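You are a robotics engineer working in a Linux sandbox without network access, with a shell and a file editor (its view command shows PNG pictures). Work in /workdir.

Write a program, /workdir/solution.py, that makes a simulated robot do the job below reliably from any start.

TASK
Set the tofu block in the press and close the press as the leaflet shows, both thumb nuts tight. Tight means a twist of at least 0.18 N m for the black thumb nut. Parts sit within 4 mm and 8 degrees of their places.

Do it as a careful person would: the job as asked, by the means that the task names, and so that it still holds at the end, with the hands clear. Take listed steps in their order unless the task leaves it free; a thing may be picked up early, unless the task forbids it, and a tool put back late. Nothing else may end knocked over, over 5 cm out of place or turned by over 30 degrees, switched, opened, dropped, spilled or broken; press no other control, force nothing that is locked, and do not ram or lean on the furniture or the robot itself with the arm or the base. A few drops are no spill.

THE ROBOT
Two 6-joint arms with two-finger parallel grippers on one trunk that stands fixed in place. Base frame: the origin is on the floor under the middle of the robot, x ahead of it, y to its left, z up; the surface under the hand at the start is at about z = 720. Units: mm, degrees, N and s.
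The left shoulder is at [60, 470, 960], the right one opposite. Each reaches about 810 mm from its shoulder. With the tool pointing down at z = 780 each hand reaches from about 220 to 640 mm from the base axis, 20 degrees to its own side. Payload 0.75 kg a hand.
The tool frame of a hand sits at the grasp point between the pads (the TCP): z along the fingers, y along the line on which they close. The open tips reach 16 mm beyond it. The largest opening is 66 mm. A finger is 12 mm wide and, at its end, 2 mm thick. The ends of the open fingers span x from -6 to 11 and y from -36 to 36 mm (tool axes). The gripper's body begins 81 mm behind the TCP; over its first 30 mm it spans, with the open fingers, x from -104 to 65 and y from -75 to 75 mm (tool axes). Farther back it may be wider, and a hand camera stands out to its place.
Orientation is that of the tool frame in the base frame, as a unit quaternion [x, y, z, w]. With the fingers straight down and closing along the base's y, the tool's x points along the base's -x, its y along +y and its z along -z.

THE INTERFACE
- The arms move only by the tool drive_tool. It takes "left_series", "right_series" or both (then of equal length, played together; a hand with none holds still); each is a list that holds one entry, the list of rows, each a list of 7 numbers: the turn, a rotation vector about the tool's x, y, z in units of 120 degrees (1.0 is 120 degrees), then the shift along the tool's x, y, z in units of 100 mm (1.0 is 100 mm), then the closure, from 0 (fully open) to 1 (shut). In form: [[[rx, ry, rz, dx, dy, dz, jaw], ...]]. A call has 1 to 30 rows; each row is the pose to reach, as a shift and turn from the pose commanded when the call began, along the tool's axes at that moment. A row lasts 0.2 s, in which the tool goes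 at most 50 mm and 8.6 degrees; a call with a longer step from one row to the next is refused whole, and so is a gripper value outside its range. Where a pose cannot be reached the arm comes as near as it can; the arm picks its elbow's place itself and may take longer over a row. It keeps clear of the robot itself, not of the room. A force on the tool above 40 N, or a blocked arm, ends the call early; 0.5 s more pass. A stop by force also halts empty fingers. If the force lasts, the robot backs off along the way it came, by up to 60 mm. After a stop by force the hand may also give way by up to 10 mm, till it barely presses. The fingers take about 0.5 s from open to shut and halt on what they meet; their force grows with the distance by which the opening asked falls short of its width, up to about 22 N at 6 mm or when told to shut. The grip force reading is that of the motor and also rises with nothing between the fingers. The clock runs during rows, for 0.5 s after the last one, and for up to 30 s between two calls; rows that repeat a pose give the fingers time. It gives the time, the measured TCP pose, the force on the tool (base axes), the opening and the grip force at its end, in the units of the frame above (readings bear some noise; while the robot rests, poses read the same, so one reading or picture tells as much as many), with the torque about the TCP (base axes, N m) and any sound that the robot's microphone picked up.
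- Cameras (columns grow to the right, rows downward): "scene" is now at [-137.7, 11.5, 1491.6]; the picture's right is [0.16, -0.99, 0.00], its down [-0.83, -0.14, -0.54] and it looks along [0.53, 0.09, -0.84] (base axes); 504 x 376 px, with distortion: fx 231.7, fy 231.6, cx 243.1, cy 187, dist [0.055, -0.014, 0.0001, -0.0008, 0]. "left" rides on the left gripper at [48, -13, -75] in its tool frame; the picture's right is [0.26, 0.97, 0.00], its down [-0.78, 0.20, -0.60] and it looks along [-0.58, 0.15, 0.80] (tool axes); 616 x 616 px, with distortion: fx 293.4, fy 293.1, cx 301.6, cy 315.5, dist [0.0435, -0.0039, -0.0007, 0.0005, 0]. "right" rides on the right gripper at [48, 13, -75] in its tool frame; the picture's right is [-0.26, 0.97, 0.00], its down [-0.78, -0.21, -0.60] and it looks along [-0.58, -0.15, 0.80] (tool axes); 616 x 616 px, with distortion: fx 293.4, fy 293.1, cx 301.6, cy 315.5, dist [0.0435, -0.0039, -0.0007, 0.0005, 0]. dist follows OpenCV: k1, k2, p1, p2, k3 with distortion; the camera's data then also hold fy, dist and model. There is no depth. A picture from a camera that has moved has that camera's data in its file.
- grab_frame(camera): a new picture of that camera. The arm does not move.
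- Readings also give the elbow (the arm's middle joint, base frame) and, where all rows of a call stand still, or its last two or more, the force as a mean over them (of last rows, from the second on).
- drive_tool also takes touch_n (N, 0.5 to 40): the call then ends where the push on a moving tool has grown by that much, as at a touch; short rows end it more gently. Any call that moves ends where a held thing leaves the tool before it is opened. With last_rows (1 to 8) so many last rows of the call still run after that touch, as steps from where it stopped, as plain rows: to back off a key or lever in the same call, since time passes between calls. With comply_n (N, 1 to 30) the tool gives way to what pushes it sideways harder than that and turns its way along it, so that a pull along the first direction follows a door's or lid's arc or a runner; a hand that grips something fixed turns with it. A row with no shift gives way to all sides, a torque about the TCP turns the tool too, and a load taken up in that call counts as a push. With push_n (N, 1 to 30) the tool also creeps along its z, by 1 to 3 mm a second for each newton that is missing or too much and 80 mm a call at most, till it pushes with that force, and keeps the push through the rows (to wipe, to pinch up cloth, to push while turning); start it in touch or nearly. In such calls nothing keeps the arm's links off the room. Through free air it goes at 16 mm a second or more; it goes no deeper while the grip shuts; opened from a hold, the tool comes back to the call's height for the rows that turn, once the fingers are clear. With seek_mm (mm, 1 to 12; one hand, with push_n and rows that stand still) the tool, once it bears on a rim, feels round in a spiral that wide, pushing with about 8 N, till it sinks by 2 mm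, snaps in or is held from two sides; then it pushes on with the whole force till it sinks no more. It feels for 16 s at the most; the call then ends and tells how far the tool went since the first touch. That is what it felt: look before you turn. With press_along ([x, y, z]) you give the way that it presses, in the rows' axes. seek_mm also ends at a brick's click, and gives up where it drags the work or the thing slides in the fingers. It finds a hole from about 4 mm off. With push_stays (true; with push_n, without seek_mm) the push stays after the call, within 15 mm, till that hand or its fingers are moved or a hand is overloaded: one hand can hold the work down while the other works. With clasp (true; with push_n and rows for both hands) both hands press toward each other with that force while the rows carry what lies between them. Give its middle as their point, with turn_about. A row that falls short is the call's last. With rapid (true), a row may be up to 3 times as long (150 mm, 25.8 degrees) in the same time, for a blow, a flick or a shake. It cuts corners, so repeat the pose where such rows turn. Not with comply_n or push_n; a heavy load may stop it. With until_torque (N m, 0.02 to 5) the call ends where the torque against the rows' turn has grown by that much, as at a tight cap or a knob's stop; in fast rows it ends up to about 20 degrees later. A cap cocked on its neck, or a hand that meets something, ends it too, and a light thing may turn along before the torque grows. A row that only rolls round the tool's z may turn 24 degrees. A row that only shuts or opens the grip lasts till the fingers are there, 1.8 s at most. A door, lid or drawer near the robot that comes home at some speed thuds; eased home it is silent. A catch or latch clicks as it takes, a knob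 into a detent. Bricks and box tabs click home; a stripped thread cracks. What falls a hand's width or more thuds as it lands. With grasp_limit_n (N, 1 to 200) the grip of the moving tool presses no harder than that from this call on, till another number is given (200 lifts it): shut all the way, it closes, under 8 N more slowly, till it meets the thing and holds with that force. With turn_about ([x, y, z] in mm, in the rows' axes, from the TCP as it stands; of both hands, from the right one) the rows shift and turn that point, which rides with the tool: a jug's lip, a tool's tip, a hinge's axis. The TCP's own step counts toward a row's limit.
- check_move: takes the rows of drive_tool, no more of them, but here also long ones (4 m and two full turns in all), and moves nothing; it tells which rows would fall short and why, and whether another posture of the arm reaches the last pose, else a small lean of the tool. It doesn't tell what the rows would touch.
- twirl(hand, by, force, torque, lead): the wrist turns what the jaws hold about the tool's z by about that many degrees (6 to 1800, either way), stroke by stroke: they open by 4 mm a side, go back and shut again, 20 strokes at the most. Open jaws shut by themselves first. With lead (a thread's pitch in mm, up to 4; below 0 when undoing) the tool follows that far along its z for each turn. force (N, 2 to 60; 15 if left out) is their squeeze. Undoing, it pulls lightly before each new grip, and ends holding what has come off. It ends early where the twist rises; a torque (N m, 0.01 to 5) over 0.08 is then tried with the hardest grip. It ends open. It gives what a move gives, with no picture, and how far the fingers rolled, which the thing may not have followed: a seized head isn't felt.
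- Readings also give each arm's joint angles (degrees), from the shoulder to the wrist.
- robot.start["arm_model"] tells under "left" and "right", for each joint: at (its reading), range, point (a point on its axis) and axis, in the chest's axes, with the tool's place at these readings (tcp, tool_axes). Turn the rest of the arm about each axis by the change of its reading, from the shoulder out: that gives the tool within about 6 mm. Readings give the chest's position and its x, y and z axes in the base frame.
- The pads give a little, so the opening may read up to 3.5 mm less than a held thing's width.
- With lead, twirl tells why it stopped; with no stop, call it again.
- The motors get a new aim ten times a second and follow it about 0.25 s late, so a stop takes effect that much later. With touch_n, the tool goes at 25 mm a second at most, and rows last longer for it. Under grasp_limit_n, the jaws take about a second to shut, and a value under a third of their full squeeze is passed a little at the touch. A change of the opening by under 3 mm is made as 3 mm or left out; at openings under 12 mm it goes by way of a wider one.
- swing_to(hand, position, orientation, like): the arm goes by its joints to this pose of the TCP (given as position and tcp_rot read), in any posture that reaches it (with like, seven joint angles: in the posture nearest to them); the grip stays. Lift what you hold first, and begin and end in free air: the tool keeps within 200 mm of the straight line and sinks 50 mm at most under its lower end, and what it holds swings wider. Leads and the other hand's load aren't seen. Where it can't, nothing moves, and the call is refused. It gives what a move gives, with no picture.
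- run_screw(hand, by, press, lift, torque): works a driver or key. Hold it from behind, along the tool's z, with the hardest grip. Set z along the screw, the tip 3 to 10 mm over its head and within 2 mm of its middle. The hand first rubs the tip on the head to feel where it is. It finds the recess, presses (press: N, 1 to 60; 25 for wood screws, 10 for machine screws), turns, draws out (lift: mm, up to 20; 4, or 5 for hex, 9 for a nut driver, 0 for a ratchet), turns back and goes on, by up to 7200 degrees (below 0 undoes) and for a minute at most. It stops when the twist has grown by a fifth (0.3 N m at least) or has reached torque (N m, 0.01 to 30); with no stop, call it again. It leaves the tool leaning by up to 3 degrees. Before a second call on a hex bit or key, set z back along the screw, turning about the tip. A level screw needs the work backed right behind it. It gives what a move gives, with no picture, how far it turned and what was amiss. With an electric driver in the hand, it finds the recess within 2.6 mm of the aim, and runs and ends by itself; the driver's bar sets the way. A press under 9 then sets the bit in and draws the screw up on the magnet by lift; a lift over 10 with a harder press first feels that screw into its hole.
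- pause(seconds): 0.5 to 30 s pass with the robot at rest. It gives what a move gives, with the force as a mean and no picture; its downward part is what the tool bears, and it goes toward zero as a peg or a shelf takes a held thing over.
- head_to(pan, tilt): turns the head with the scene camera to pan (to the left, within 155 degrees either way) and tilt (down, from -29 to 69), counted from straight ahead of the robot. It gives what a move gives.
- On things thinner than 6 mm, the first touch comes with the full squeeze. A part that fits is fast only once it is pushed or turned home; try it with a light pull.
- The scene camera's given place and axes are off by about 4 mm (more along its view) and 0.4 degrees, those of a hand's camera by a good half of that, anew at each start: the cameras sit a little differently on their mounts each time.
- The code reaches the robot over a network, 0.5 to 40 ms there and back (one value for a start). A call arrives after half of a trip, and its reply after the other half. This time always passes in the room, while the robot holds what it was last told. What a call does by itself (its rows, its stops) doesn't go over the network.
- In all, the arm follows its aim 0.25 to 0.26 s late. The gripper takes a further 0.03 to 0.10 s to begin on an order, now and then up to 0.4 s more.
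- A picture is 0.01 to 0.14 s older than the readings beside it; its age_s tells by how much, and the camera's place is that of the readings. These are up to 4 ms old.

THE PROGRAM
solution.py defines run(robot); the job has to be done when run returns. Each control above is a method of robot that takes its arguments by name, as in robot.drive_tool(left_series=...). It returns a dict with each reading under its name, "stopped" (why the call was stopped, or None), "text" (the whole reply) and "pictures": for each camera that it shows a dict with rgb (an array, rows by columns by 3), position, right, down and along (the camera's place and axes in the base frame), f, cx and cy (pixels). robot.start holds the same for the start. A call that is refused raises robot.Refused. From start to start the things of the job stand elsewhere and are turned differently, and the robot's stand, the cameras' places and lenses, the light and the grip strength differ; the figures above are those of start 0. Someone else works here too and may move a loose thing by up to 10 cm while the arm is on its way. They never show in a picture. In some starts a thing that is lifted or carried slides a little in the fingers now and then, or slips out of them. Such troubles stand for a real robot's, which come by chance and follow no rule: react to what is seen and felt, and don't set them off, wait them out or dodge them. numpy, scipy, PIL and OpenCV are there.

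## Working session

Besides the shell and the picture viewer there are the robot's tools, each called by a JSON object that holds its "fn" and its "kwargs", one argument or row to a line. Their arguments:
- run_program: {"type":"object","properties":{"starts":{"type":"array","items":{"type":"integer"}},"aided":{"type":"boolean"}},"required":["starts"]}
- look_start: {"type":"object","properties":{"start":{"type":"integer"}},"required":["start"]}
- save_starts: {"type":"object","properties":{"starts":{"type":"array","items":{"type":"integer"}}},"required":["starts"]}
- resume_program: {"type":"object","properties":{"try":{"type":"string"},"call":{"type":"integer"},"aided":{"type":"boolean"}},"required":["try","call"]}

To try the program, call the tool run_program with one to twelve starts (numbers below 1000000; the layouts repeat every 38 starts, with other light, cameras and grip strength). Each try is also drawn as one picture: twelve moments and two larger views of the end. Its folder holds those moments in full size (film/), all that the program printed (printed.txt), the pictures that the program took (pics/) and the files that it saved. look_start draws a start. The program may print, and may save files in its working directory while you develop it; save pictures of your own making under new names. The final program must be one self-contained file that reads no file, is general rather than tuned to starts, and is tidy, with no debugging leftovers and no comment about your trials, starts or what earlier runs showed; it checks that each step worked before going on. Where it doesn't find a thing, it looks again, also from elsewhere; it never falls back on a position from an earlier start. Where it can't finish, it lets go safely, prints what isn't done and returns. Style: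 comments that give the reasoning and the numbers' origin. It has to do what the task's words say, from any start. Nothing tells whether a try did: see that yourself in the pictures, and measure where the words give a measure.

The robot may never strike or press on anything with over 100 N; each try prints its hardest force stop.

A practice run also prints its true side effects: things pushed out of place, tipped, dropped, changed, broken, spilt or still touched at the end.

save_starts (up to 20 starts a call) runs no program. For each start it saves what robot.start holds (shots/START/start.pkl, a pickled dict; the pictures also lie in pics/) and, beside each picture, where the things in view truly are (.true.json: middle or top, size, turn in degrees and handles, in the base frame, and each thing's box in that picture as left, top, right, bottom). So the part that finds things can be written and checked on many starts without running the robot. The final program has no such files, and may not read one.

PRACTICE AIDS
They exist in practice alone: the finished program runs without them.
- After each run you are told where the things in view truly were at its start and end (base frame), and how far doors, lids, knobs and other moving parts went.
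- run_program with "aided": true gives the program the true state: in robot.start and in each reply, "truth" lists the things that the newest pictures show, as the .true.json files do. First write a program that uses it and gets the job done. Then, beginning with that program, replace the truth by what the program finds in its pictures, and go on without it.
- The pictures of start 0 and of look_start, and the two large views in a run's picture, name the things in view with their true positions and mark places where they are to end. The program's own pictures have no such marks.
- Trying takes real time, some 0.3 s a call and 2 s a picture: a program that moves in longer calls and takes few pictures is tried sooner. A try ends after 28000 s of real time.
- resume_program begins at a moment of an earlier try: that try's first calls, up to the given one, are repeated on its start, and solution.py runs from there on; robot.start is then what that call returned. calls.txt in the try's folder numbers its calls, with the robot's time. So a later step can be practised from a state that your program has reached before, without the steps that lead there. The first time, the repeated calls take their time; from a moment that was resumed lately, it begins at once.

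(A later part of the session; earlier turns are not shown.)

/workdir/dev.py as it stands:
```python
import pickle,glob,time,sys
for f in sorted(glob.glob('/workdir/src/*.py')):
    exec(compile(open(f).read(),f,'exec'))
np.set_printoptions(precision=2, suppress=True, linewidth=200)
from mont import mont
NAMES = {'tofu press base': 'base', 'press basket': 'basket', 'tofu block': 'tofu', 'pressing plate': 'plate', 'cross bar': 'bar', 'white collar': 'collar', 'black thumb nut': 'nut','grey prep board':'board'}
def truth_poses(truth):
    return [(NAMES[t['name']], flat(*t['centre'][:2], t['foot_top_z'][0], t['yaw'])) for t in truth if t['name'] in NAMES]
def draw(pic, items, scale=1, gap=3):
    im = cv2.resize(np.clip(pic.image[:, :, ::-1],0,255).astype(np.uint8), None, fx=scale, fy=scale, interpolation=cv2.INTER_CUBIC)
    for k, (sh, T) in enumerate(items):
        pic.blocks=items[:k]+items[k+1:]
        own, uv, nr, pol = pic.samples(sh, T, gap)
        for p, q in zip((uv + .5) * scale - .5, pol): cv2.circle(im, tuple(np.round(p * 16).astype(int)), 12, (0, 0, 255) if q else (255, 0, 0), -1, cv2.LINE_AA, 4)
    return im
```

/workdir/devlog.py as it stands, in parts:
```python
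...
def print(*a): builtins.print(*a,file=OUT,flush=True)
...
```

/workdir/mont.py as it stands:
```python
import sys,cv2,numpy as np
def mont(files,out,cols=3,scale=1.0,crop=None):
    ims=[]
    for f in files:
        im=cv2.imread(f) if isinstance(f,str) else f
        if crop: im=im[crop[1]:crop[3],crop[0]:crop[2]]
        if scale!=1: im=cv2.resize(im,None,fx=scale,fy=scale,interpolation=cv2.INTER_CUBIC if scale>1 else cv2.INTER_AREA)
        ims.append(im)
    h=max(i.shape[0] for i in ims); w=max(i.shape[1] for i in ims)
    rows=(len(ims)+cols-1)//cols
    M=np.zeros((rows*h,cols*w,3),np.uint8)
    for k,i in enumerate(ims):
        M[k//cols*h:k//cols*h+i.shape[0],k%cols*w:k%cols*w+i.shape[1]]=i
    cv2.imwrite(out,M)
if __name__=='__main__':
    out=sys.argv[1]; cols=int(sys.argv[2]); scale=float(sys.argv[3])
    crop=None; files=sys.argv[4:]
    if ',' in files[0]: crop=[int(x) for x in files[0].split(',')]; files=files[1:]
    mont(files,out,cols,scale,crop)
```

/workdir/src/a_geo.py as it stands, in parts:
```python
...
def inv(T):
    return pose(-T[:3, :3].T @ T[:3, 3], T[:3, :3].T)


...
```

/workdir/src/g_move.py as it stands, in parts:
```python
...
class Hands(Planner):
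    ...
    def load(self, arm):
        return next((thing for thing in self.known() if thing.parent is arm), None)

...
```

```bash
cd /workdir; awk '/^-- call 95/,/^-- call 166/' runs/028_start0/out.txt | cut -c1-260; cat show.py
```

```text
-- call 95 t 143.9
== seated tofu [  -1.3    1.8   -0.5    0.     0.3 -179.9]
-- call 95 t 143.9
== install plate left 4 [ -2.   0.  26. 180.  -0.   0.]
  pic34 [97] l z843 base0.96 boar0.75 plat0.63! tofu0.00! bask0.74 nut0.92 nut0.44! coll0.88
  pic35 [100] l z782 boar0.61! plat0.99 bask0.81 nut0.89 nut0.81
   sink [ 1.16 -0.62] 0.6
   gripped 15.0 21.8
  pic36 [104] l z784 base0.99 boar0.62 plat0.91 bask0.80 | held [ -2.1   0.1  25.1 179.6  -0.2   0.1] rel [ 66.8 140.3  29.5 -27.2   0.8] true [ 67. 140.  30. -27.]
  pic37 [106] l z837 base0.95 boar0.81 bar0.98 plat0.87 nut0.60! | held [ -2.1   0.   25.1 179.7  -0.2  -0. ] rel [-0.7  1.6 82.3  0.4  0.6] true [ 2.  2. 83.  1.]
  pic38 [108] l z815 base0.96 boar0.72 bar1.00 plat0.74 nut0.20! | held [ -2.2  -0.   25.2 179.9  -0.4   0.7] rel [-0.2  1.6 61.  -0.1  0.7] true [ 3.  2. 62.  0.]
   sink [0.37 4.24] 4.9
  pic39 [110] l z804 base0.96 boar0.77 bar1.00 plat0.93 bask0.97 nut0.34! | held [  -1.6   -0.1   25.3 -179.9    0.7    4.2] rel [ 0.7 -0.2 49.8  0.4  3.2] true [ 3.  0. 48.  0.]
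  pic40 [112] l z817 base0.96 boar0.75 bar1.00 plat0.81 bask0.98 nut0.27! | held [  -1.5   -0.1   25.3 -179.8    0.7    5. ] rel [-1.3  0.2 62.2  0.   0.9] true [ 3.  1. 62.  0.]
   sink [1.16 6.96] 8.4
  pic41 [114] l z807 base0.96 boar0.77 bar1.00 plat0.77 bask0.95 nut0.26! | held [  -1.4   -0.2   25.2 -179.7    0.7    6. ] rel [-0.8 -1.  52.2  0.1  0.7] true [ 3. -1. 53.  0.]
  pic42 [116] l z815 base0.97 boar0.77 bar0.98 plat0.42! nut0.35! | held [  -1.4   -0.2   25.2 -179.7    0.7    6. ] rel [ 0.7  0.9 60.1 -0.2  0.8] true [ 5.  1. 60.  0.]
  pic43 [117] l z815 base0.96 boar0.76 bar0.99 plat0.47! nut0.37! | held [  -1.4   -0.2   25.2 -179.7    0.7    6. ] rel [ 0.8  0.8 60.5 -0.2  0.8] true [ 5.  1. 61.  0.]
== SETBACK the plate is not where it was
   sink [1.69 5.61] 14.3
  pic44 [123] l z817 base0.99 boar0.67 plat0.97 bask0.84 nut0.87 nut0.88 coll0.80
-- call 126 t 187.5
== install plate left 3 [ -2.   0.  26. 180.  -0.   0.]
  pic45 [128] l z843 base0.99 boar0.74 plat0.99 tofu0.89 bask0.84 nut0.91 nut0.89 coll0.87
  pic46 [131] l z782 base0.96 boar0.65 plat0.99 bask0.93 nut0.91 nut0.83
   sink [ 0.82 -0.12] 1.6
   gripped 15.0 21.6
  pic47 [135] l z785 base0.98 boar0.65 plat0.97 bask0.80 | held [ -2.6   0.1  25.6 179.9   0.1   0. ] rel [ 68.  139.9  29.9 -28.    0.3] true [ 68. 140.  30. -28.]
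   [136] drive_tool STOPPED: stopped in row 7 (left hand): the held thing left the tool; the commanded pose is now the measured one
== SETBACK the left arm was stopped in row 7 (left hand): the held thing left the tool; the commanded pose is now the measured one
  pic48 [141] l z949 base0.94 boar0.86 plat0.99 tofu0.85 bask0.58! nut0.93 nut0.88
-- call 143 t 207.7
== install plate left 3 [ -2.   0.  26. 180.  -0.   0.]
  pic49 [145] l z842 base0.98 boar0.76 plat0.97 tofu1.00 bask0.95 nut0.83 nut0.90 coll0.71
  pic50 [148] l z782 base0.94 boar0.64 plat0.99 bask0.97 nut0.89 nut0.82
   sink [0.7  0.23] 1.6
   gripped 15.0 22.1
  pic51 [152] l z786 base0.95 boar0.64 plat0.97 bask0.98 | held [ -2.4   0.1  26.1 179.5   0.1   0.7] rel [ 64.2 137.2  30.2 -27.2   0.4] true [ 64. 137.  31. -27.]
  pic52 [154] l z838 base0.95 boar0.81 bar0.98 plat0.63 nut0.36! | held [ -2.4   0.1  26.1 179.5   0.2   0.5] rel [-0.   1.7 82.2  0.4  0.3] true [ 3.  2. 83.  1.]
  pic53 [156] l z813 base0.96 boar0.74 bar1.00 plat0.80 nut0.42! | held [ -2.5   0.   26.1 179.6   0.1   1.1] rel [ 0.   2.1 57.8  0.1  0.3] true [ 3.  2. 58.  0.]
   sink [0.74 4.29] 5.3
  pic54 [158] l z805 base0.94 boar0.79 bar1.00 plat0.91 bask0.92 nut0.37! | held [ -1.9  -0.1  26.2 179.6  -0.4  -4.5] rel [ 0.9 -0.4 49.6  0.2  3.3] true [ 3.  0. 47.  0.]
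  pic55 [160] l z817 base0.96 boar0.76 bar1.00 plat0.78 bask0.99 nut0.28! | held [ -1.7  -0.1  26.  179.7  -0.6  -5.5] rel [-0.3 -0.8 61.6  0.1  0.7] true [ 2.  0. 61.  0.]
   sink [0.55 0.92] 2.7
  pic56 [162] l z802 base0.95 boar0.77 bar1.00 plat0.83 bask0.96 nut0.41! | held [ -1.9  -0.1  26.  179.7  -0.7  -6. ] rel [-1.9  0.  46.3  0.1  0.2] true [ 2.  0. 47.  0.]
  pic57 [166] l z863 base0.93 boar0.79 bar0.98 plat0.88 bask0.99 nut0.84 nut0.24! coll0.85
-- call 166 t 235.2
"""show.py RUN cols scale idx [overlay=1] [crop]"""
from dev import *
log=pickle.load(open(glob.glob('runs/'+sys.argv[1]+'*/log.pkl')[0],'rb'))
shapes={k:v[0]() for k,v in KINDS.items()}
ims=[]; sc=float(sys.argv[3]); ov=int(sys.argv[5]) if len(sys.argv)>5 else 1
for i in eval(sys.argv[4]):
    l=log[i]; d=dict(l['pic'],rgb=cv2.imdecode(l['pic']['rgb'],1)); pic=Picture(d)
    im=cv2.resize(np.clip(pic.image[:, :, ::-1],0,255).astype(np.uint8), None, fx=sc, fy=sc, interpolation=cv2.INTER_CUBIC if sc>1 else cv2.INTER_AREA)
    items=[(shapes[k],T) for k,T in l['poses'] if k!='board']+[(fingers_shape(l['opening']),l['tool'])]
    for k,(sh,T) in enumerate((items+[(shapes[k],T) for k,T in l['poses'] if k=='board'])*ov):
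        pic.blocks=items[:k]+items[k+1:]
        own,uv,nr,pol=pic.samples(sh,T,5/sc**.5)
        for p,q in zip((uv+.5)*sc-.5,pol): cv2.circle(im,tuple(np.round(p*16).astype(int)),10,(0,0,255) if q else (255,0,0),-1,cv2.LINE_AA,4)
    im=cv2.rotate(im,cv2.ROTATE_180)
    if len(sys.argv)>6: x0,y0,x1,y1=[int(sc*int(a)) for a in sys.argv[6].split(',')]; im=im[y0:y1,x0:x1].copy()
    cv2.putText(im,str(i),(5,25),0,0.9,(0,255,255),2); ims.append(im)
mont(ims,'v/a.png',int(sys.argv[2]),1)
```

```bash
cd /workdir; export OMP_NUM_THREADS=1 OPENBLAS_NUM_THREADS=1; python3 show.py 028_start5 3 1.3 "[46,47,48]" 1 100,100,560,560; cp v/a.png v/b.png;  python3 show.py 028_start0 3 1.3 "[37,38,39,41,42,57]" 1 100,100,560,560
```

```text
(no output)
```

View /workdir/v/b.png

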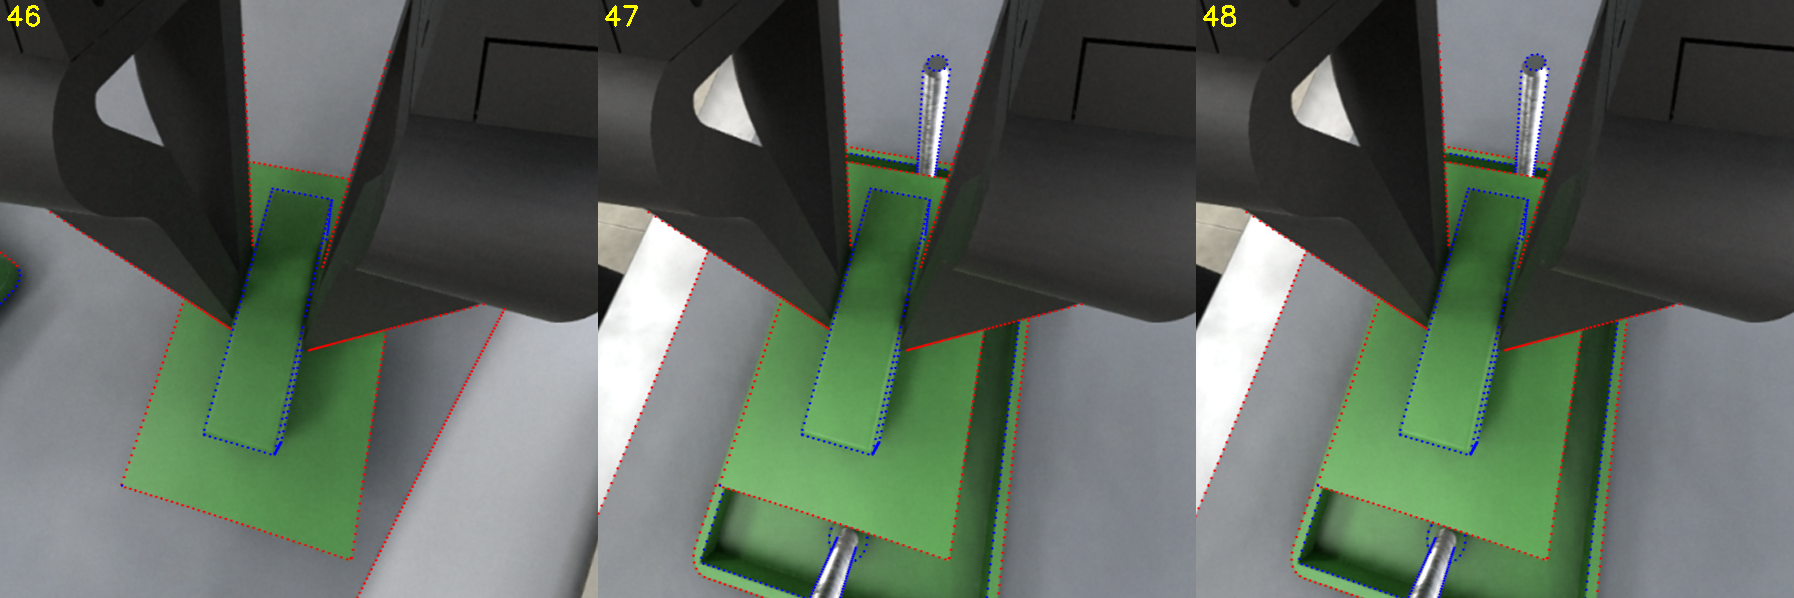

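View /workdir/v/a.png

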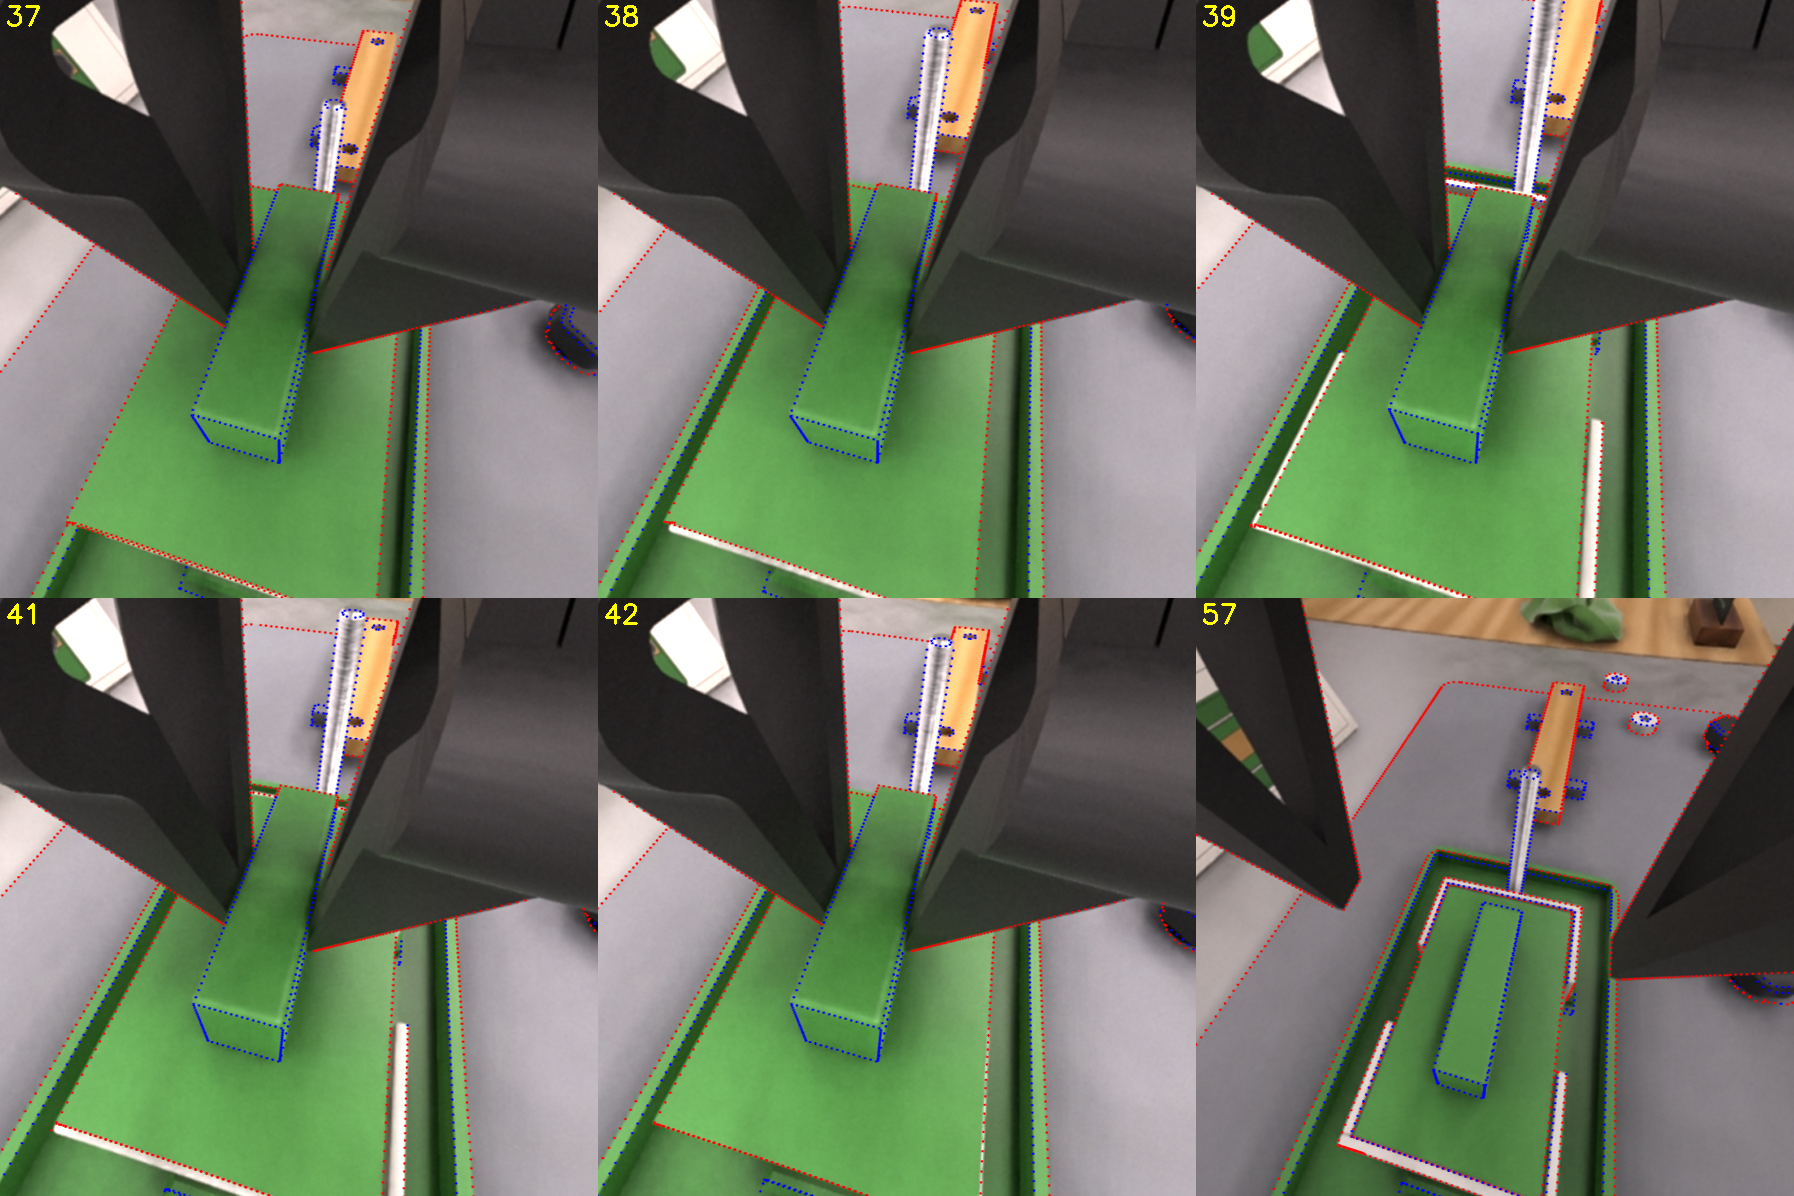

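```bash
cd /workdir; cat > t23.py <<'E'
"""t23.py RUN from to: estimated vs true poses relative to base (camera-frame poses from the log)"""
from dev import *
NAMES = {'tofu press base': 'base', 'press basket': 'basket', 'tofu block': 'tofu', 'pressing plate': 'plate', 'cross bar': 'bar', 'white collar': 'collar', 'black thumb nut': 'nut','grey prep board':'board'}
log=pickle.load(open(glob.glob('runs/'+sys.argv[1]+'*/log.pkl')[0],'rb'))
for i in range(int(sys.argv[2]),int(sys.argv[3])):
    l=log[i]; B=[T for k,T in l['poses'] if k=='base'][0]
    s='%d %s '%(i,l['side'][0])
    for k,T in l['poses']:
        E=inv(B)@T
        if k not in('base','board') and np.abs(E[:2,3]).max()<100: s+=' %s%s'%(k[:4],E[:3,3].round(1))
    s+=' || '
    for u in l['truth'] or []:
        if u['name'] in NAMES and NAMES[u['name']] in sys.argv[4].split(','): s+=' %s%s %s'%(NAMES[u['name']][:4],u['centre'],u['yaw'])
    print(s)
E
python3 t23.py 028_start0 10 66 base,basket,bar,plate | cut -c1-260; awk '/^-- call 40/,/^-- call 95/' runs/028_start0/out.txt | cut -c1-260
```

```text
10 l  ||  bask[526.0, 248.0, 752.0] 97.0 plat[298.0, 106.0, 743.0] -117.0 bar[437.0, -205.0, 745.0] -90.0 base[487.0, 20.0, 782.0] -90.0
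11 l  ||  bask[526.0, 248.0, 752.0] 97.0 plat[298.0, 106.0, 743.0] -117.0 bar[437.0, -205.0, 745.0] -90.0 base[487.0, 20.0, 782.0] -90.0
12 l  ||  bask[526.0, 248.0, 752.0] 97.0 plat[298.0, 106.0, 743.0] -117.0 bar[437.0, -205.0, 745.0] -90.0 base[440.0, 37.0, 782.0] -90.0
13 l  ||  bask[526.0, 248.0, 752.0] 97.0 plat[298.0, 106.0, 743.0] -117.0 bar[437.0, -205.0, 745.0] -90.0 base[440.0, 37.0, 782.0] -90.0
14 l  ||  bask[526.0, 248.0, 752.0] 97.0 plat[298.0, 106.0, 743.0] -117.0 bar[437.0, -205.0, 745.0] -90.0 base[440.0, 37.0, 782.0] -90.0
15 l  ||  bask[526.0, 248.0, 784.0] 97.0 plat[298.0, 106.0, 743.0] -117.0 bar[437.0, -205.0, 745.0] -90.0 base[440.0, 37.0, 782.0] -90.0
16 l  bask[-1.6  0.  40.8] ||  bask[440.0, 39.0, 794.0] 90.0 plat[298.0, 106.0, 743.0] -117.0 bar[437.0, -205.0, 745.0] -90.0 base[440.0, 37.0, 782.0] -90.0
17 l  bask[-0.2 -1.1 22.5] ||  bask[441.0, 40.0, 776.0] 90.0 plat[298.0, 106.0, 743.0] -117.0 bar[437.0, -205.0, 745.0] -90.0 base[440.0, 37.0, 782.0] -90.0
18 l  bask[-0.9 -0.5 10.6] ||  bask[440.0, 38.0, 764.0] 90.0 plat[298.0, 106.0, 743.0] -117.0 bar[437.0, -205.0, 745.0] -90.0 base[440.0, 37.0, 782.0] -90.0
19 l  bask[ 0.4  0.5 21.2] ||  bask[439.0, 40.0, 774.0] 90.0 plat[298.0, 106.0, 743.0] -117.0 bar[437.0, -205.0, 745.0] -90.0 base[440.0, 37.0, 782.0] -90.0
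20 l  bask[-2.2  0.7 11.2] ||  bask[439.0, 38.0, 764.0] 90.0 plat[298.0, 106.0, 743.0] -117.0 bar[437.0, -205.0, 745.0] -90.0 base[440.0, 37.0, 782.0] -90.0
21 l  bask[ 0.9  1.  20.9] ||  bask[439.0, 42.0, 774.0] 90.0 plat[298.0, 106.0, 743.0] -117.0 bar[437.0, -205.0, 745.0] -90.0 base[440.0, 37.0, 782.0] -90.0
22 l  bask[-1.6 -0.6 12.3] ||  bask[440.0, 38.0, 765.0] 90.0 plat[298.0, 106.0, 743.0] -117.0 bar[437.0, -205.0, 745.0] -90.0 base[440.0, 37.0, 782.0] -90.0
23 l  bask[-0.9  0.3 17.8] ||  bask[439.0, 40.0, 771.0] 90.0 plat[298.0, 106.0, 743.0] -117.0 bar[437.0, -205.0, 745.0] -90.0 base[440.0, 37.0, 782.0] -90.0
24 l  bask[-2.7  0.6  7.7] ||  bask[439.0, 38.0, 761.0] 90.0 plat[298.0, 106.0, 743.0] -117.0 bar[437.0, -205.0, 745.0] -90.0 base[440.0, 37.0, 782.0] -90.0
25 l  bask[-2.6  0.7  6.8] ||  bask[439.0, 38.0, 760.0] 90.0 plat[298.0, 106.0, 743.0] -117.0 bar[437.0, -205.0, 745.0] -90.0 base[440.0, 37.0, 782.0] -90.0
26 l  bask[-2.6  0.7  6.8] ||  bask[439.0, 38.0, 760.0] 90.0 plat[298.0, 106.0, 743.0] -117.0 bar[437.0, -205.0, 745.0] -90.0 base[440.0, 37.0, 782.0] -90.0
27 l  bask[-2.6  0.7  6.8] ||  bask[439.0, 38.0, 760.0] 90.0 plat[298.0, 106.0, 743.0] -117.0 bar[437.0, -205.0, 745.0] -90.0 base[440.0, 37.0, 782.0] -90.0
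28 l  bask[-2.6  0.7  6.8] ||  bask[439.0, 38.0, 760.0] 90.0 plat[298.0, 106.0, 743.0] -117.0 bar[437.0, -205.0, 745.0] -90.0 base[440.0, 37.0, 782.0] -90.0
29 l  tofu[ 2.2  0.9 79. ] bask[-2.6  0.7  6.8] ||  bask[439.0, 38.0, 760.0] 90.0 plat[298.0, 106.0, 743.0] -117.0 bar[437.0, -205.0, 745.0] -90.0 base[440.0, 37.0, 782.0] -90.0
30 l  tofu[-1.8  0.7 59.6] bask[-3.1  0.7  6.7] ||  bask[439.0, 38.0, 760.0] 90.0 plat[298.0, 106.0, 743.0] -117.0 bar[437.0, -205.0, 745.0] -90.0 base[440.0, 37.0, 782.0] -90.0
31 l  tofu[ 0.1  0.6 42.1] bask[-2.2  0.8  7. ] ||  bask[439.0, 38.0, 760.0] 90.0 plat[298.0, 106.0, 743.0] -117.0 bar[437.0, -205.0, 745.0] -90.0 base[440.0, 37.0, 782.0] -90.0
32 l  tofu[-1.   1.8 10.9] bask[-2.1  0.5  6.7] ||  bask[439.0, 38.0, 760.0] 90.0 plat[298.0, 106.0, 743.0] -117.0 bar[437.0, -205.0, 745.0] -90.0 base[440.0, 37.0, 782.0] -90.0
33 l  tofu[-1.3  1.8 10.5] bask[-2.7  0.4  6.7] ||  bask[439.0, 38.0, 760.0] 90.0 plat[298.0, 106.0, 743.0] -117.0 bar[437.0, -205.0, 745.0] -90.0 base[440.0, 37.0, 782.0] -90.0
34 l  tofu[-1.3  1.8 10.5] bask[-2.4  0.5  6.7] ||  bask[439.0, 38.0, 760.0] 90.0 plat[298.0, 106.0, 743.0] -117.0 bar[437.0, -205.0, 745.0] -90.0 base[440.0, 37.0, 782.0] -90.0
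35 l  tofu[-1.3  1.8 10.5] bask[-2.4  0.5  6.7] ||  bask[439.0, 38.0, 760.0] 90.0 plat[298.0, 106.0, 743.0] -117.0 bar[437.0, -205.0, 745.0] -90.0 base[440.0, 37.0, 782.0] -90.0
36 l  tofu[-1.3  1.8 10.5] bask[-2.4  0.5  6.6] ||  bask[439.0, 38.0, 760.0] 90.0 plat[300.0, 104.0, 773.0] -117.0 bar[437.0, -205.0, 745.0] -90.0 base[440.0, 37.0, 782.0] -90.0
37 l  plat[-0.7  1.6 82.3] tofu[-1.3  1.8 10.5] bask[-2.4  0.5  6.6] ||  bask[439.0, 38.0, 760.0] 90.0 plat[438.0, 39.0, 826.0] -89.0 bar[437.0, -205.0, 745.0] -90.0 base[440.0, 37.0, 782.0] -90.0
38 l  plat[-0.2  1.6 61. ] tofu[-1.3  1.8 10.5] bask[-2.4  0.5  6.6] ||  bask[439.0, 38.0, 760.0] 90.0 plat[438.0, 40.0, 805.0] -90.0 bar[437.0, -205.0, 745.0] -90.0 base[440.0, 37.0, 782.0] -90.0
39 l  plat[ 0.7 -0.2 49.8] tofu[-1.3  1.8 10.5] bask[-2.7  0.4  6.6] ||  bask[439.0, 38.0, 760.0] 90.0 plat[440.0, 40.0, 794.0] -90.0 bar[437.0, -205.0, 745.0] -90.0 base[440.0, 37.0, 782.0] -90.0
40 l  plat[-1.3  0.2 62.2] tofu[-1.3  1.8 10.5] bask[-3.3  0.3  6.6] ||  bask[439.0, 38.0, 760.0] 90.0 plat[439.0, 40.0, 806.0] -90.0 bar[437.0, -205.0, 745.0] -90.0 base[440.0, 37.0, 782.0] -90.0
41 l  plat[-0.8 -1.  52.2] tofu[-1.3  1.8 10.5] bask[-3.3  0.2  6.6] ||  bask[439.0, 38.0, 760.0] 90.0 plat[441.0, 40.0, 796.0] -90.0 bar[437.0, -205.0, 745.0] -90.0 base[440.0, 37.0, 782.0] -90.0
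42 l  plat[ 0.7  0.9 60.1] tofu[-1.3  1.8 10.5] bask[-3.3  0.2  6.6] ||  bask[439.0, 38.0, 760.0] 90.0 plat[439.0, 42.0, 804.0] -90.0 bar[437.0, -205.0, 745.0] -90.0 base[440.0, 37.0, 782.0] -90.0
43 l  plat[ 0.8  0.8 60.5] tofu[-1.3  1.8 10.5] bask[-3.3  0.2  6.6] ||  bask[439.0, 38.0, 760.0] 90.0 plat[439.0, 42.0, 805.0] -90.0 bar[437.0, -205.0, 745.0] -90.0 base[440.0, 37.0, 782.0] -90.0
44 l  tofu[-1.3  1.8 10.5] bask[-3.2  0.2  6.5] ||  bask[439.0, 38.0, 760.0] 90.0 plat[299.0, 106.0, 743.0] -118.0 bar[437.0, -205.0, 745.0] -90.0 base[440.0, 37.0, 782.0] -90.0
45 l  tofu[-0.   1.8  9.6] bask[-2.1  0.1  5.9] ||  bask[439.0, 38.0, 760.0] 90.0 plat[299.0, 106.0, 743.0] -118.0 bar[437.0, -205.0, 745.0] -90.0 base[440.0, 37.0, 782.0] -90.0
46 l  tofu[-0.   1.8  9.6] bask[-1.8 -0.1  5.8] ||  bask[439.0, 38.0, 760.0] 90.0 plat[299.0, 106.0, 743.0] -118.0 bar[437.0, -205.0, 745.0] -90.0 base[440.0, 37.0, 782.0] -90.0
47 l  tofu[0.  1.8 9.5] bask[-1.8 -0.2  5.7] ||  bask[439.0, 38.0, 760.0] 90.0 plat[300.0, 105.0, 774.0] -118.0 bar[437.0, -205.0, 745.0] -90.0 base[440.0, 37.0, 782.0] -90.0
48 l  tofu[0.9 1.3 9.9] bask[-1.7 -0.2  5.7] ||  bask[439.0, 38.0, 760.0] 90.0 plat[300.0, 104.0, 743.0] -117.0 bar[437.0, -205.0, 745.0] -90.0 base[440.0, 37.0, 782.0] -90.0
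49 l  tofu[1.  1.3 9.8] bask[-0.3 -0.   5.7] ||  bask[439.0, 38.0, 760.0] 90.0 plat[300.0, 104.0, 743.0] -117.0 bar[437.0, -205.0, 745.0] -90.0 base[440.0, 37.0, 782.0] -90.0
50 l  tofu[1.  1.3 9.8] bask[-0.2 -0.1  5.8] ||  bask[439.0, 38.0, 760.0] 90.0 plat[300.0, 104.0, 743.0] -117.0 bar[437.0, -205.0, 745.0] -90.0 base[440.0, 37.0, 782.0] -90.0
51 l  tofu[1.1 1.3 9.7] bask[-0.1 -0.1  5.7] ||  bask[439.0, 38.0, 760.0] 90.0 plat[303.0, 101.0, 774.0] -117.0 bar[437.0, -205.0, 745.0] -90.0 base[440.0, 37.0, 782.0] -90.0
52 l  plat[-0.   1.7 82.2] tofu[1.1 1.3 9.7] bask[-0.1 -0.1  5.7] ||  bask[439.0, 38.0, 760.0] 90.0 plat[438.0, 40.0, 826.0] -89.0 bar[437.0, -205.0, 745.0] -90.0 base[440.0, 37.0, 782.0] -90.0
53 l  plat[ 0.   2.1 57.8] tofu[1.  1.3 9.8] bask[-0.1 -0.1  5.7] ||  bask[439.0, 38.0, 760.0] 90.0 plat[438.0, 40.0, 802.0] -90.0 bar[437.0, -205.0, 745.0] -90.0 base[440.0, 37.0, 782.0] -90.0
54 l  plat[ 0.9 -0.4 49.6] tofu[1.  1.3 9.8] bask[-1.9  0.1  6.5] ||  bask[440.0, 38.0, 760.0] 90.0 plat[440.0, 40.0, 794.0] -90.0 bar[437.0, -205.0, 745.0] -90.0 base[440.0, 37.0, 782.0] -90.0
55 l  plat[-0.3 -0.8 61.6] tofu[1.  1.3 9.8] bask[-2.   0.   6.4] ||  bask[440.0, 38.0, 760.0] 90.0 plat[440.0, 39.0, 806.0] -90.0 bar[437.0, -205.0, 745.0] -90.0 base[440.0, 37.0, 782.0] -90.0
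56 l  plat[-1.9  0.  46.3] tofu[1.  1.3 9.8] bask[-3.  -0.1  6.5] ||  bask[440.0, 38.0, 760.0] 90.0 plat[440.0, 39.0, 790.0] -90.0 bar[437.0, -205.0, 745.0] -90.0 base[440.0, 37.0, 782.0] -90.0
57 l  plat[-2.  -0.4 48.3] tofu[1.  1.3 9.8] bask[-3.  -0.1  6.5] ||  bask[440.0, 38.0, 760.0] 90.0 plat[440.0, 39.0, 791.0] -90.0 bar[437.0, -205.0, 745.0] -90.0 base[440.0, 37.0, 782.0] -90.0
58 r  plat[-2.1 -0.  48.1] tofu[1.  1.3 9.8] bask[-3.  -0.1  6.5] ||  bask[440.0, 38.0, 760.0] 90.0 plat[440.0, 39.0, 791.0] -90.0 bar[437.0, -205.0, 745.0] -90.0 base[440.0, 37.0, 782.0] -90.0
59 r  plat[-2.1 -0.  48.1] tofu[1.  1.3 9.8] bask[-3.  -0.1  6.5] ||  bask[440.0, 38.0, 760.0] 90.0 plat[440.0, 39.0, 791.0] -90.0 bar[437.0, -205.0, 745.0] -90.0 base[440.0, 37.0, 782.0] -90.0
60 r  plat[-2.1 -0.  48.1] tofu[1.  1.3 9.8] bask[-3.  -0.1  6.5] ||  bask[440.0, 38.0, 760.0] 90.0 plat[440.0, 39.0, 791.0] -90.0 bar[437.0, -205.0, 777.0] -90.0 base[440.0, 37.0, 782.0] -90.0
61 r  bar[  1.8  -2.9 140.6] plat[-2.2 -0.3 48.2] tofu[1.  1.3 9.8] bask[-2.9 -0.1  6.5] ||  bask[440.0, 38.0, 760.0] 90.0 plat[440.0, 39.0, 791.0] -90.0 bar[443.0, 39.0, 876.0] 90.0 base[440.0, 37.0, 782.0] -90.0
62 r  bar[ -0.  -2. 116.] plat[-2.2 -0.3 48.2] tofu[1.  1.3 9.8] bask[-2.9 -0.1  6.5] ||  bask[440.0, 38.0, 760.0] 90.0 plat[440.0, 39.0, 791.0] -90.0 bar[442.0, 37.0, 852.0] 90.0 base[440.0, 37.0, 782.0] -90.0
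63 r  bar[-0.1  0.3 96.2] plat[-2.2 -0.3 48.2] tofu[1.  1.3 9.8] bask[-2.9 -0.1  6.5] ||  bask[440.0, 38.0, 760.0] 90.0 plat[440.0, 39.0, 791.0] -90.0 bar[439.0, 37.0, 832.0] 90.0 base[440.0, 37.0, 782.0] -90.0
64 r  bar[ 0.4 -0.1 73. ] plat[-2.2 -0.3 48.2] tofu[1.  1.3 9.8] bask[-2.9 -0.1  6.4] ||  bask[440.0, 38.0, 760.0] 90.0 plat[440.0, 39.0, 789.0] -90.0 bar[440.0, 37.0, 809.0] 90.0 base[440.0, 37.0, 782.0] -90.0
65 r  bar[-2.5  0.1 75.2] plat[-1.8 -0.9 49. ] tofu[1.  1.3 9.8] bask[-2.2  0.1  6.5] ||  bask[440.0, 38.0, 760.0] 90.0 plat[440.0, 39.0, 791.0] -90.0 bar[439.0, 37.0, 811.0] 90.0 base[440.0, 37.0, 782.0] -90.0
-- call 40 t 70.4
== install basket left 5 [-34.  32.  43. 180.  -0.   0.]
  pic13 [42] l z862 base0.75 boar0.60! bar0.76 plat0.96 bask0.96
  pic14 [45] l z801 base0.89 boar0.55! bask0.86
   sink [ 0.58 -0.28] 0.6
   gripped 2.2 22.0
  pic15 [49] l z803 boar0.84 bask0.76 | held [-33.3  31.5  41.9 180.    0.1   0.1] rel [207.2 -86.7  31.5   6.8   0.6] true [211. -86.  32.   7.]
  pic16 [51] l z814 base0.95 boar0.80 bar1.00 bask0.90 nut0.85 | held [-33.8  31.5  42.1 179.8   0.2   3.7] rel [-1.6  0.  40.8 -0.   2.4] true [ 2.  0. 39.  0.]
  pic17 [53] l z794 base0.93 boar0.41! bar1.00 bask0.94 nut0.78 | held [-33.9  31.5  42.  179.8   0.2   3.8] rel [-0.2 -1.1 22.5 -0.1  0.6] true [ 3. -1. 23.  0.]
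   sink [2.19 2.91] 3.5
  pic18 [56] l z780 base0.97 bar1.00 bask0.99 nut0.88 | held [-33.   31.5  42.1 179.9   0.2  -2.3] rel [-0.9 -0.5 10.6 -0.   3.8] true [1. 0. 8. 0.]
  pic19 [58] l z792 base0.98 bar1.00 bask0.99 nut0.79 | held [ -32.8   31.5   42.2 -180.    -0.2    3. ] rel [ 0.4  0.5 21.2 -0.1  0.8] true [ 3.  1. 22.  0.]
   sink [2.84 4.18] 5.1
  pic20 [60] l z781 base0.98 bar1.00 bask0.99 nut0.81 | held [ -32.    31.5   42.1 -179.4   -0.5    7.5] rel [-2.2  0.7 11.2 -0.3  2.4] true [ 1.  1. 10.  0.]
  pic21 [62] l z792 base0.97 bar1.00 bask0.99 nut0.78 | held [ -32.3   31.4   42.3 -179.6   -0.3    8.1] rel [ 0.9  1.  20.9  0.1  0.8] true [ 5.  1. 22.  0.]
   sink [2.82 4.58] 5.9
  pic22 [64] l z781 base0.97 bar1.00 bask0.64 nut0.83 | held [ -32.    31.6   40.8 -179.    -0.4   11. ] rel [-1.6 -0.6 12.3 -0.4  1.6] true [ 1.  0. 11.  0.]
  pic23 [66] l z790 base0.97 bar1.00 bask0.98 nut0.79 | held [ -32.3   31.4   42.3 -179.5   -0.3    8.4] rel [-0.9  0.3 17.8  0.   1.7] true [ 3.  1. 18.  0.]
   sink [2.72 1.83] 5.5
  pic24 [69] l z779 base0.97 bar1.00 bask0.99 nut0.81 | held [ -31.9   31.5   42.3 -179.6   -0.4   10.5] rel [-2.7  0.6  7.7 -0.1  1.1] true [1. 1. 8. 0.]
  pic25 [73] l z835 base0.89 boar0.69 bar0.85 bask0.94 nut0.84 nut0.78 coll0.95 coll0.86
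-- call 73 t 109.3
== seated basket [-2.6  0.7 -0.2  0.1  0.1  0.1]
-- call 73 t 109.3
== install tofu left 23 [  2.   0.  31.   0. 180.   0.]
  pic26 [76] l z852 boar1.00 tofu1.00
  pic27 [78] l z790 boar0.99 tofu1.00
   sink [1.42 0.53] 1.5
   gripped 45.8 6.8
  pic28 [82] l z790 boar0.99 tofu0.89 | held [   0.4   -0.4   31.     0.  -179.8   -3.1] rel [270.8 119.9  29.6 -38.9   2.3] true [275. 120.  30. -39.]
  pic29 [85] l z839 base0.90 boar0.77 bar0.99 plat0.88 tofu0.86 nut0.94 coll0.89 | held [  0.4  -0.4  31.1   0.  180.    3.5] rel [ 2.2  0.9 79.   0.4  1. ] true [ 5.  1. 79.  0.]
  pic30 [87] l z820 base0.86 boar0.76 bar0.99 tofu0.84 bask0.99 coll0.87 | held [  0.4  -0.4  31.1  -0.  179.9   3.7] rel [-1.8  0.7 59.6 -0.   0.6] true [ 2.  1. 60.  0.]
   sink [ 0.83 -1.74] -0.3
  pic31 [89] l z802 base0.94 boar0.79 bar0.99 tofu0.83 bask0.96 coll0.85 | held [   0.4   -0.4   31.     0.  -179.9   -3.7] rel [ 0.1  0.6 42.1 -0.1  0.7] true [ 3.  1. 43.  0.]
   sink [1.96 0.76] 4.1
  pic32 [91] l z771 base0.93 boar0.76 bar1.00 tofu0.90 bask0.98 coll0.79 coll0.89 | held [  -0.2   -0.4   30.9    0.1 -179.6   -3.4] rel [-1.   1.8 10.9  0.1  0.7] true [ 3.  2. 12.  0.]
  pic33 [95] l z831 base0.92 boar0.75 bar1.00 plat1.00 tofu0.90 bask0.99 nut0.88 coll0.84
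-- call 95 t 143.9
-- call 402 t 600.0
== screw -1 0 0.13 right
  pic111 [405] r z899 base0.99 boar0.99 bar0.99 plat0.75 bask0.98 nut0.75
   nut [-75.8  -0.3  98.7   0.5   0.2   9.7] [441.8  27.5  90.9]
   sink [3.04 6.78] -0.7
   sink [ 0.21 -1.41] 0.2
   off [-0.2 -0.1 -1.4] 30.7
   twist 4 0.05 0.08 8.0 30.7
   twist 24 0.08 0.17 7.8 30.7
   twist 9 0.04 0.26 7.4 30.7
   twist 24 0.01 0.45 5.6 30.7
   twist 24 0.03 0.22 10.6 30.7
   twist 24 0.08 0.68 3.6 30.7
   twist 24 0.06 0.57 6.7 30.7
   twist 24 0.04 0.56 11.2 30.7
   twist 24 0.04 0.44 8.6 30.7
   twist 24 0.04 0.46 6.0 30.7
   twist 24 -0.01 0.54 10.2 30.7
   twist 24 0.08 0.42 7.3 30.7
   twist 9 0.05 0.24 9.9 30.7
  pic112 [428] r z853 base0.99 boar0.98 bar0.82 plat0.82 bask0.98 nut0.84
   nut [-75.8  -0.3  97.8   0.6  -0.5 108.1] [442.2  27.2  90.9]
   sink [ 1.08 -1.18] -0.7
   sink [1.14 1.3 ] -0.9
   sink [1.36 2.43] -0.7
   off [-1.3  0.3  1.3] 30.7
   twist 4 0.07 -0.08 5.2 30.7
   twist 24 0.04 0.36 6.2 30.7
   twist 24 0.08 0.9 5.6 30.7
   twist 24 0.06 0.79 8.2 30.7
   twist 24 0.02 0.08 6.7 30.7
   twist 24 0.06 0.5 9.0 30.7
   twist 24 0.06 0.5 7.5 30.7
   twist 24 0.01 0.42 5.8 30.7
   twist 24 0.07 0.69 3.4 30.7
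   twist 24 0.03 0.6 4.7 30.7
   twist 24 0.02 0.6 11.2 30.7
   twist 24 0.05 0.6 11.9 30.7
   twist 24 0.02 0.79 2.3 30.7
  pic113 [453] r z857 base0.99 boar0.99 bar0.77 plat0.54! bask1.00 nut0.76
   nut [-75.9  -0.3  96.8   0.2  -1.  176.6] [443.3  26.   91.5]
   sink [ 2.1  -0.56] 1.8
   sink [0.52 0.82] 1.7
   off [-0.   0.6  0.8] 30.7
   twist 4 0.02 0.29 7.7 30.7
   twist 24 0.01 0.2 8.5 30.7
   twist 24 0.02 0.61 13.5 30.7
   twist 24 0.06 0.26 6.5 30.7
   twist 24 0.02 0.48 5.3 30.7
   twist 24 0.05 0.49 9.6 30.7
   twist 24 0.03 0.44 13.3 30.7
   twist 24 0.04 0.38 6.6 30.7
   twist 24 0.09 0.37 7.5 30.7
   twist 8 0.08 0.18 9.9 30.7
   twist 24 0.41 1.62 10.0 33.6
   twist 4 0.16 0.9 4.3 33.0
  pic114 [474] r z852 base0.98 boar0.98 bar0.63 plat0.98 bask0.96 nut0.70
   nut [-76.5  -0.2  96.6   0.7   0.2 -32.1] [446.8  23.4  89.6]
-- call 475 t 691.1
== screw 1 0 0.3 left
  pic115 [479] l z892 base0.98 boar1.00 bar0.99 plat1.00 bask0.94 nut0.76
   nut [  75.9   -0.3   99.3    0.6    0.2 -174. ] [446.6  23.4  89.7]
   sink [0.43 0.71] 0.9
   off [-0.2  0.4  0.7] 30.7
   twist 4 -0.08 0.79 8.3 30.7
   twist 24 0.0 1.72 4.8 33.3
   twist 24 0.24 1.41 15.0 28.2
   twist 10 0.21 0.74 10.3 27.2
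   twist 13 0.14 0.56 18.4 9.0
   [489] drive_tool STOPPED: stopped in row 4 (left hand): the held thing left the tool; the commanded pose is now the measured one
== SETBACK the left arm was stopped in row 4 (left hand): the held thing left the tool; the commanded pose is now the measured one
-- call 495 t 722.5
== screw 1 0 0.3 left
  pic116 [498] l z894 base0.93 boar1.00 bar0.85 plat1.00 bask0.88 nut0.46!
  pic117 [499] l z893 base0.99 boar1.00 bar0.85 plat1.00 bask0.93 nut0.46!
== SETBACK the nut is not where it was
-- call 503 t 731.9
== search base
  pic118 [505] l z915 base0.95 boar1.00 bar0.77 plat0.95 bask0.99 nut0.88 nut0.74
-- call 505 t 733.5
== screw 1 0 0.3 left
  pic119 [508] l z892 base0.97 boar1.00 bar0.99 plat1.00 bask0.91 nut0.75
   nut [76.  -0.2 99.1 -0.  -0.4 61.3] [448.9  27.8  82.9]
   sink [0.13 0.41] 1.5
   off [ 0.2 -0.   0.4] 30.7
   twist 4 0.06 0.86 7.9 30.7
   twist 24 0.41 2.17 8.8 33.9
   twist 4 0.22 0.73 5.9 33.9
  pic120 [519] l z848 base0.99 boar0.99 bar0.87 plat0.99 bask0.93 nut0.87
   nut [76.  -0.2 98.8 -0.  -0.5 49.8] [449.3  28.   82.8]
   off [-0.2  0.2 -1.7] 30.7
   twist 4 0.4 1.64 10.3 30.4
  pic121 [527] l z848 base0.99 boar1.00 bar1.00 plat1.00 bask0.91 nut0.85
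   nut [76.1 -0.2 98.7 -0.  -0.5 48.9] [449.2  28.   82.8]
-- call 528 t 762.3
== screw -1 0 0.3 right
  pic122 [532] r z885 base0.98 boar0.99 bar0.97 bask0.97 nut0.83
   nut [-75.9  -0.2  96.7   0.7   0.  -29.3] [449.4  28.8  82.7]
   sink [ 0.94 -3.4 ] 2.0
   sink [ 0.87 -5.39] 0.4
   sink [ 0.66 -3.99] 1.2
   off [-0.4 -0.5 -5.4] 30.7
   twist 4 0.51 2.01 9.2 31.0
  pic123 [543] r z845 base0.99 boar0.99 bar0.67 plat1.00 bask0.98 nut0.86
   nut [-75.8  -0.4  96.2   0.6  -0.1 -27.2] [449.2  29.1  82.4]
-- call 544 t 787.9
-- call 544 t 787.9
-- call 544 t 787.9
-- call 544 t 787.9
-- call 544 t 787.9
-- call 544 t 787.9
-- call 544 t 787.9
-- call 544 t 787.9
-- call 544 t 787.9
-- call 544 t 787.9
-- call 544 t 787.9
-- call 544 t 787.9
-- call 544 t 787.9
-- call 544 t 787.9
-- call 544 t 787.9
-- call 544 t 787.9
-- call 544 t 787.9
-- call 544 t 787.9
-- call 544 t 787.9
-- call 544 t 787.9
-- call 544 t 787.9
-- call 544 t 787.9
-- call 544 t 787.9
-- call 544 t 787.9
-- call 544 t 787.9
-- call 544 t 787.9
-- call 544 t 787.9
-- call 544 t 787.9
-- call 544 t 787.9
-- call 544 t 787.9
-- call 544 t 787.9
-- call 544 t 787.9
-- call 544 t 787.9
-- call 544 t 787.9
-- call 544 t 787.9
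-- call 544 t 787.9
-- call 544 t 787.9
-- call 544 t 787.9
-- call 544 t 787.9
-- call 544 t 787.9
-- call 544 t 787.9
-- call 544 t 787.9
-- call 544 t 787.9
-- call 544 t 787.9
-- call 544 t 787.9
-- call 544 t 787.9
-- call 544 t 787.9
-- call 544 t 787.9
-- call 544 t 787.9
-- call 544 t 787.9
-- call 544 t 787.9
-- call 544 t 787.9
-- call 544 t 787.9
-- call 544 t 787.9
-- call 544 t 787.9
-- call 544 t 787.9
-- call 544 t 787.9
-- call 544 t 787.9
-- call 544 t 787.9
-- call 544 t 787.9
-- call 544 t 787.9
-- call 544 t 787.9
-- call 544 t 787.9
-- call 544 t 787.9
The press is closed and both nuts are tight.
```

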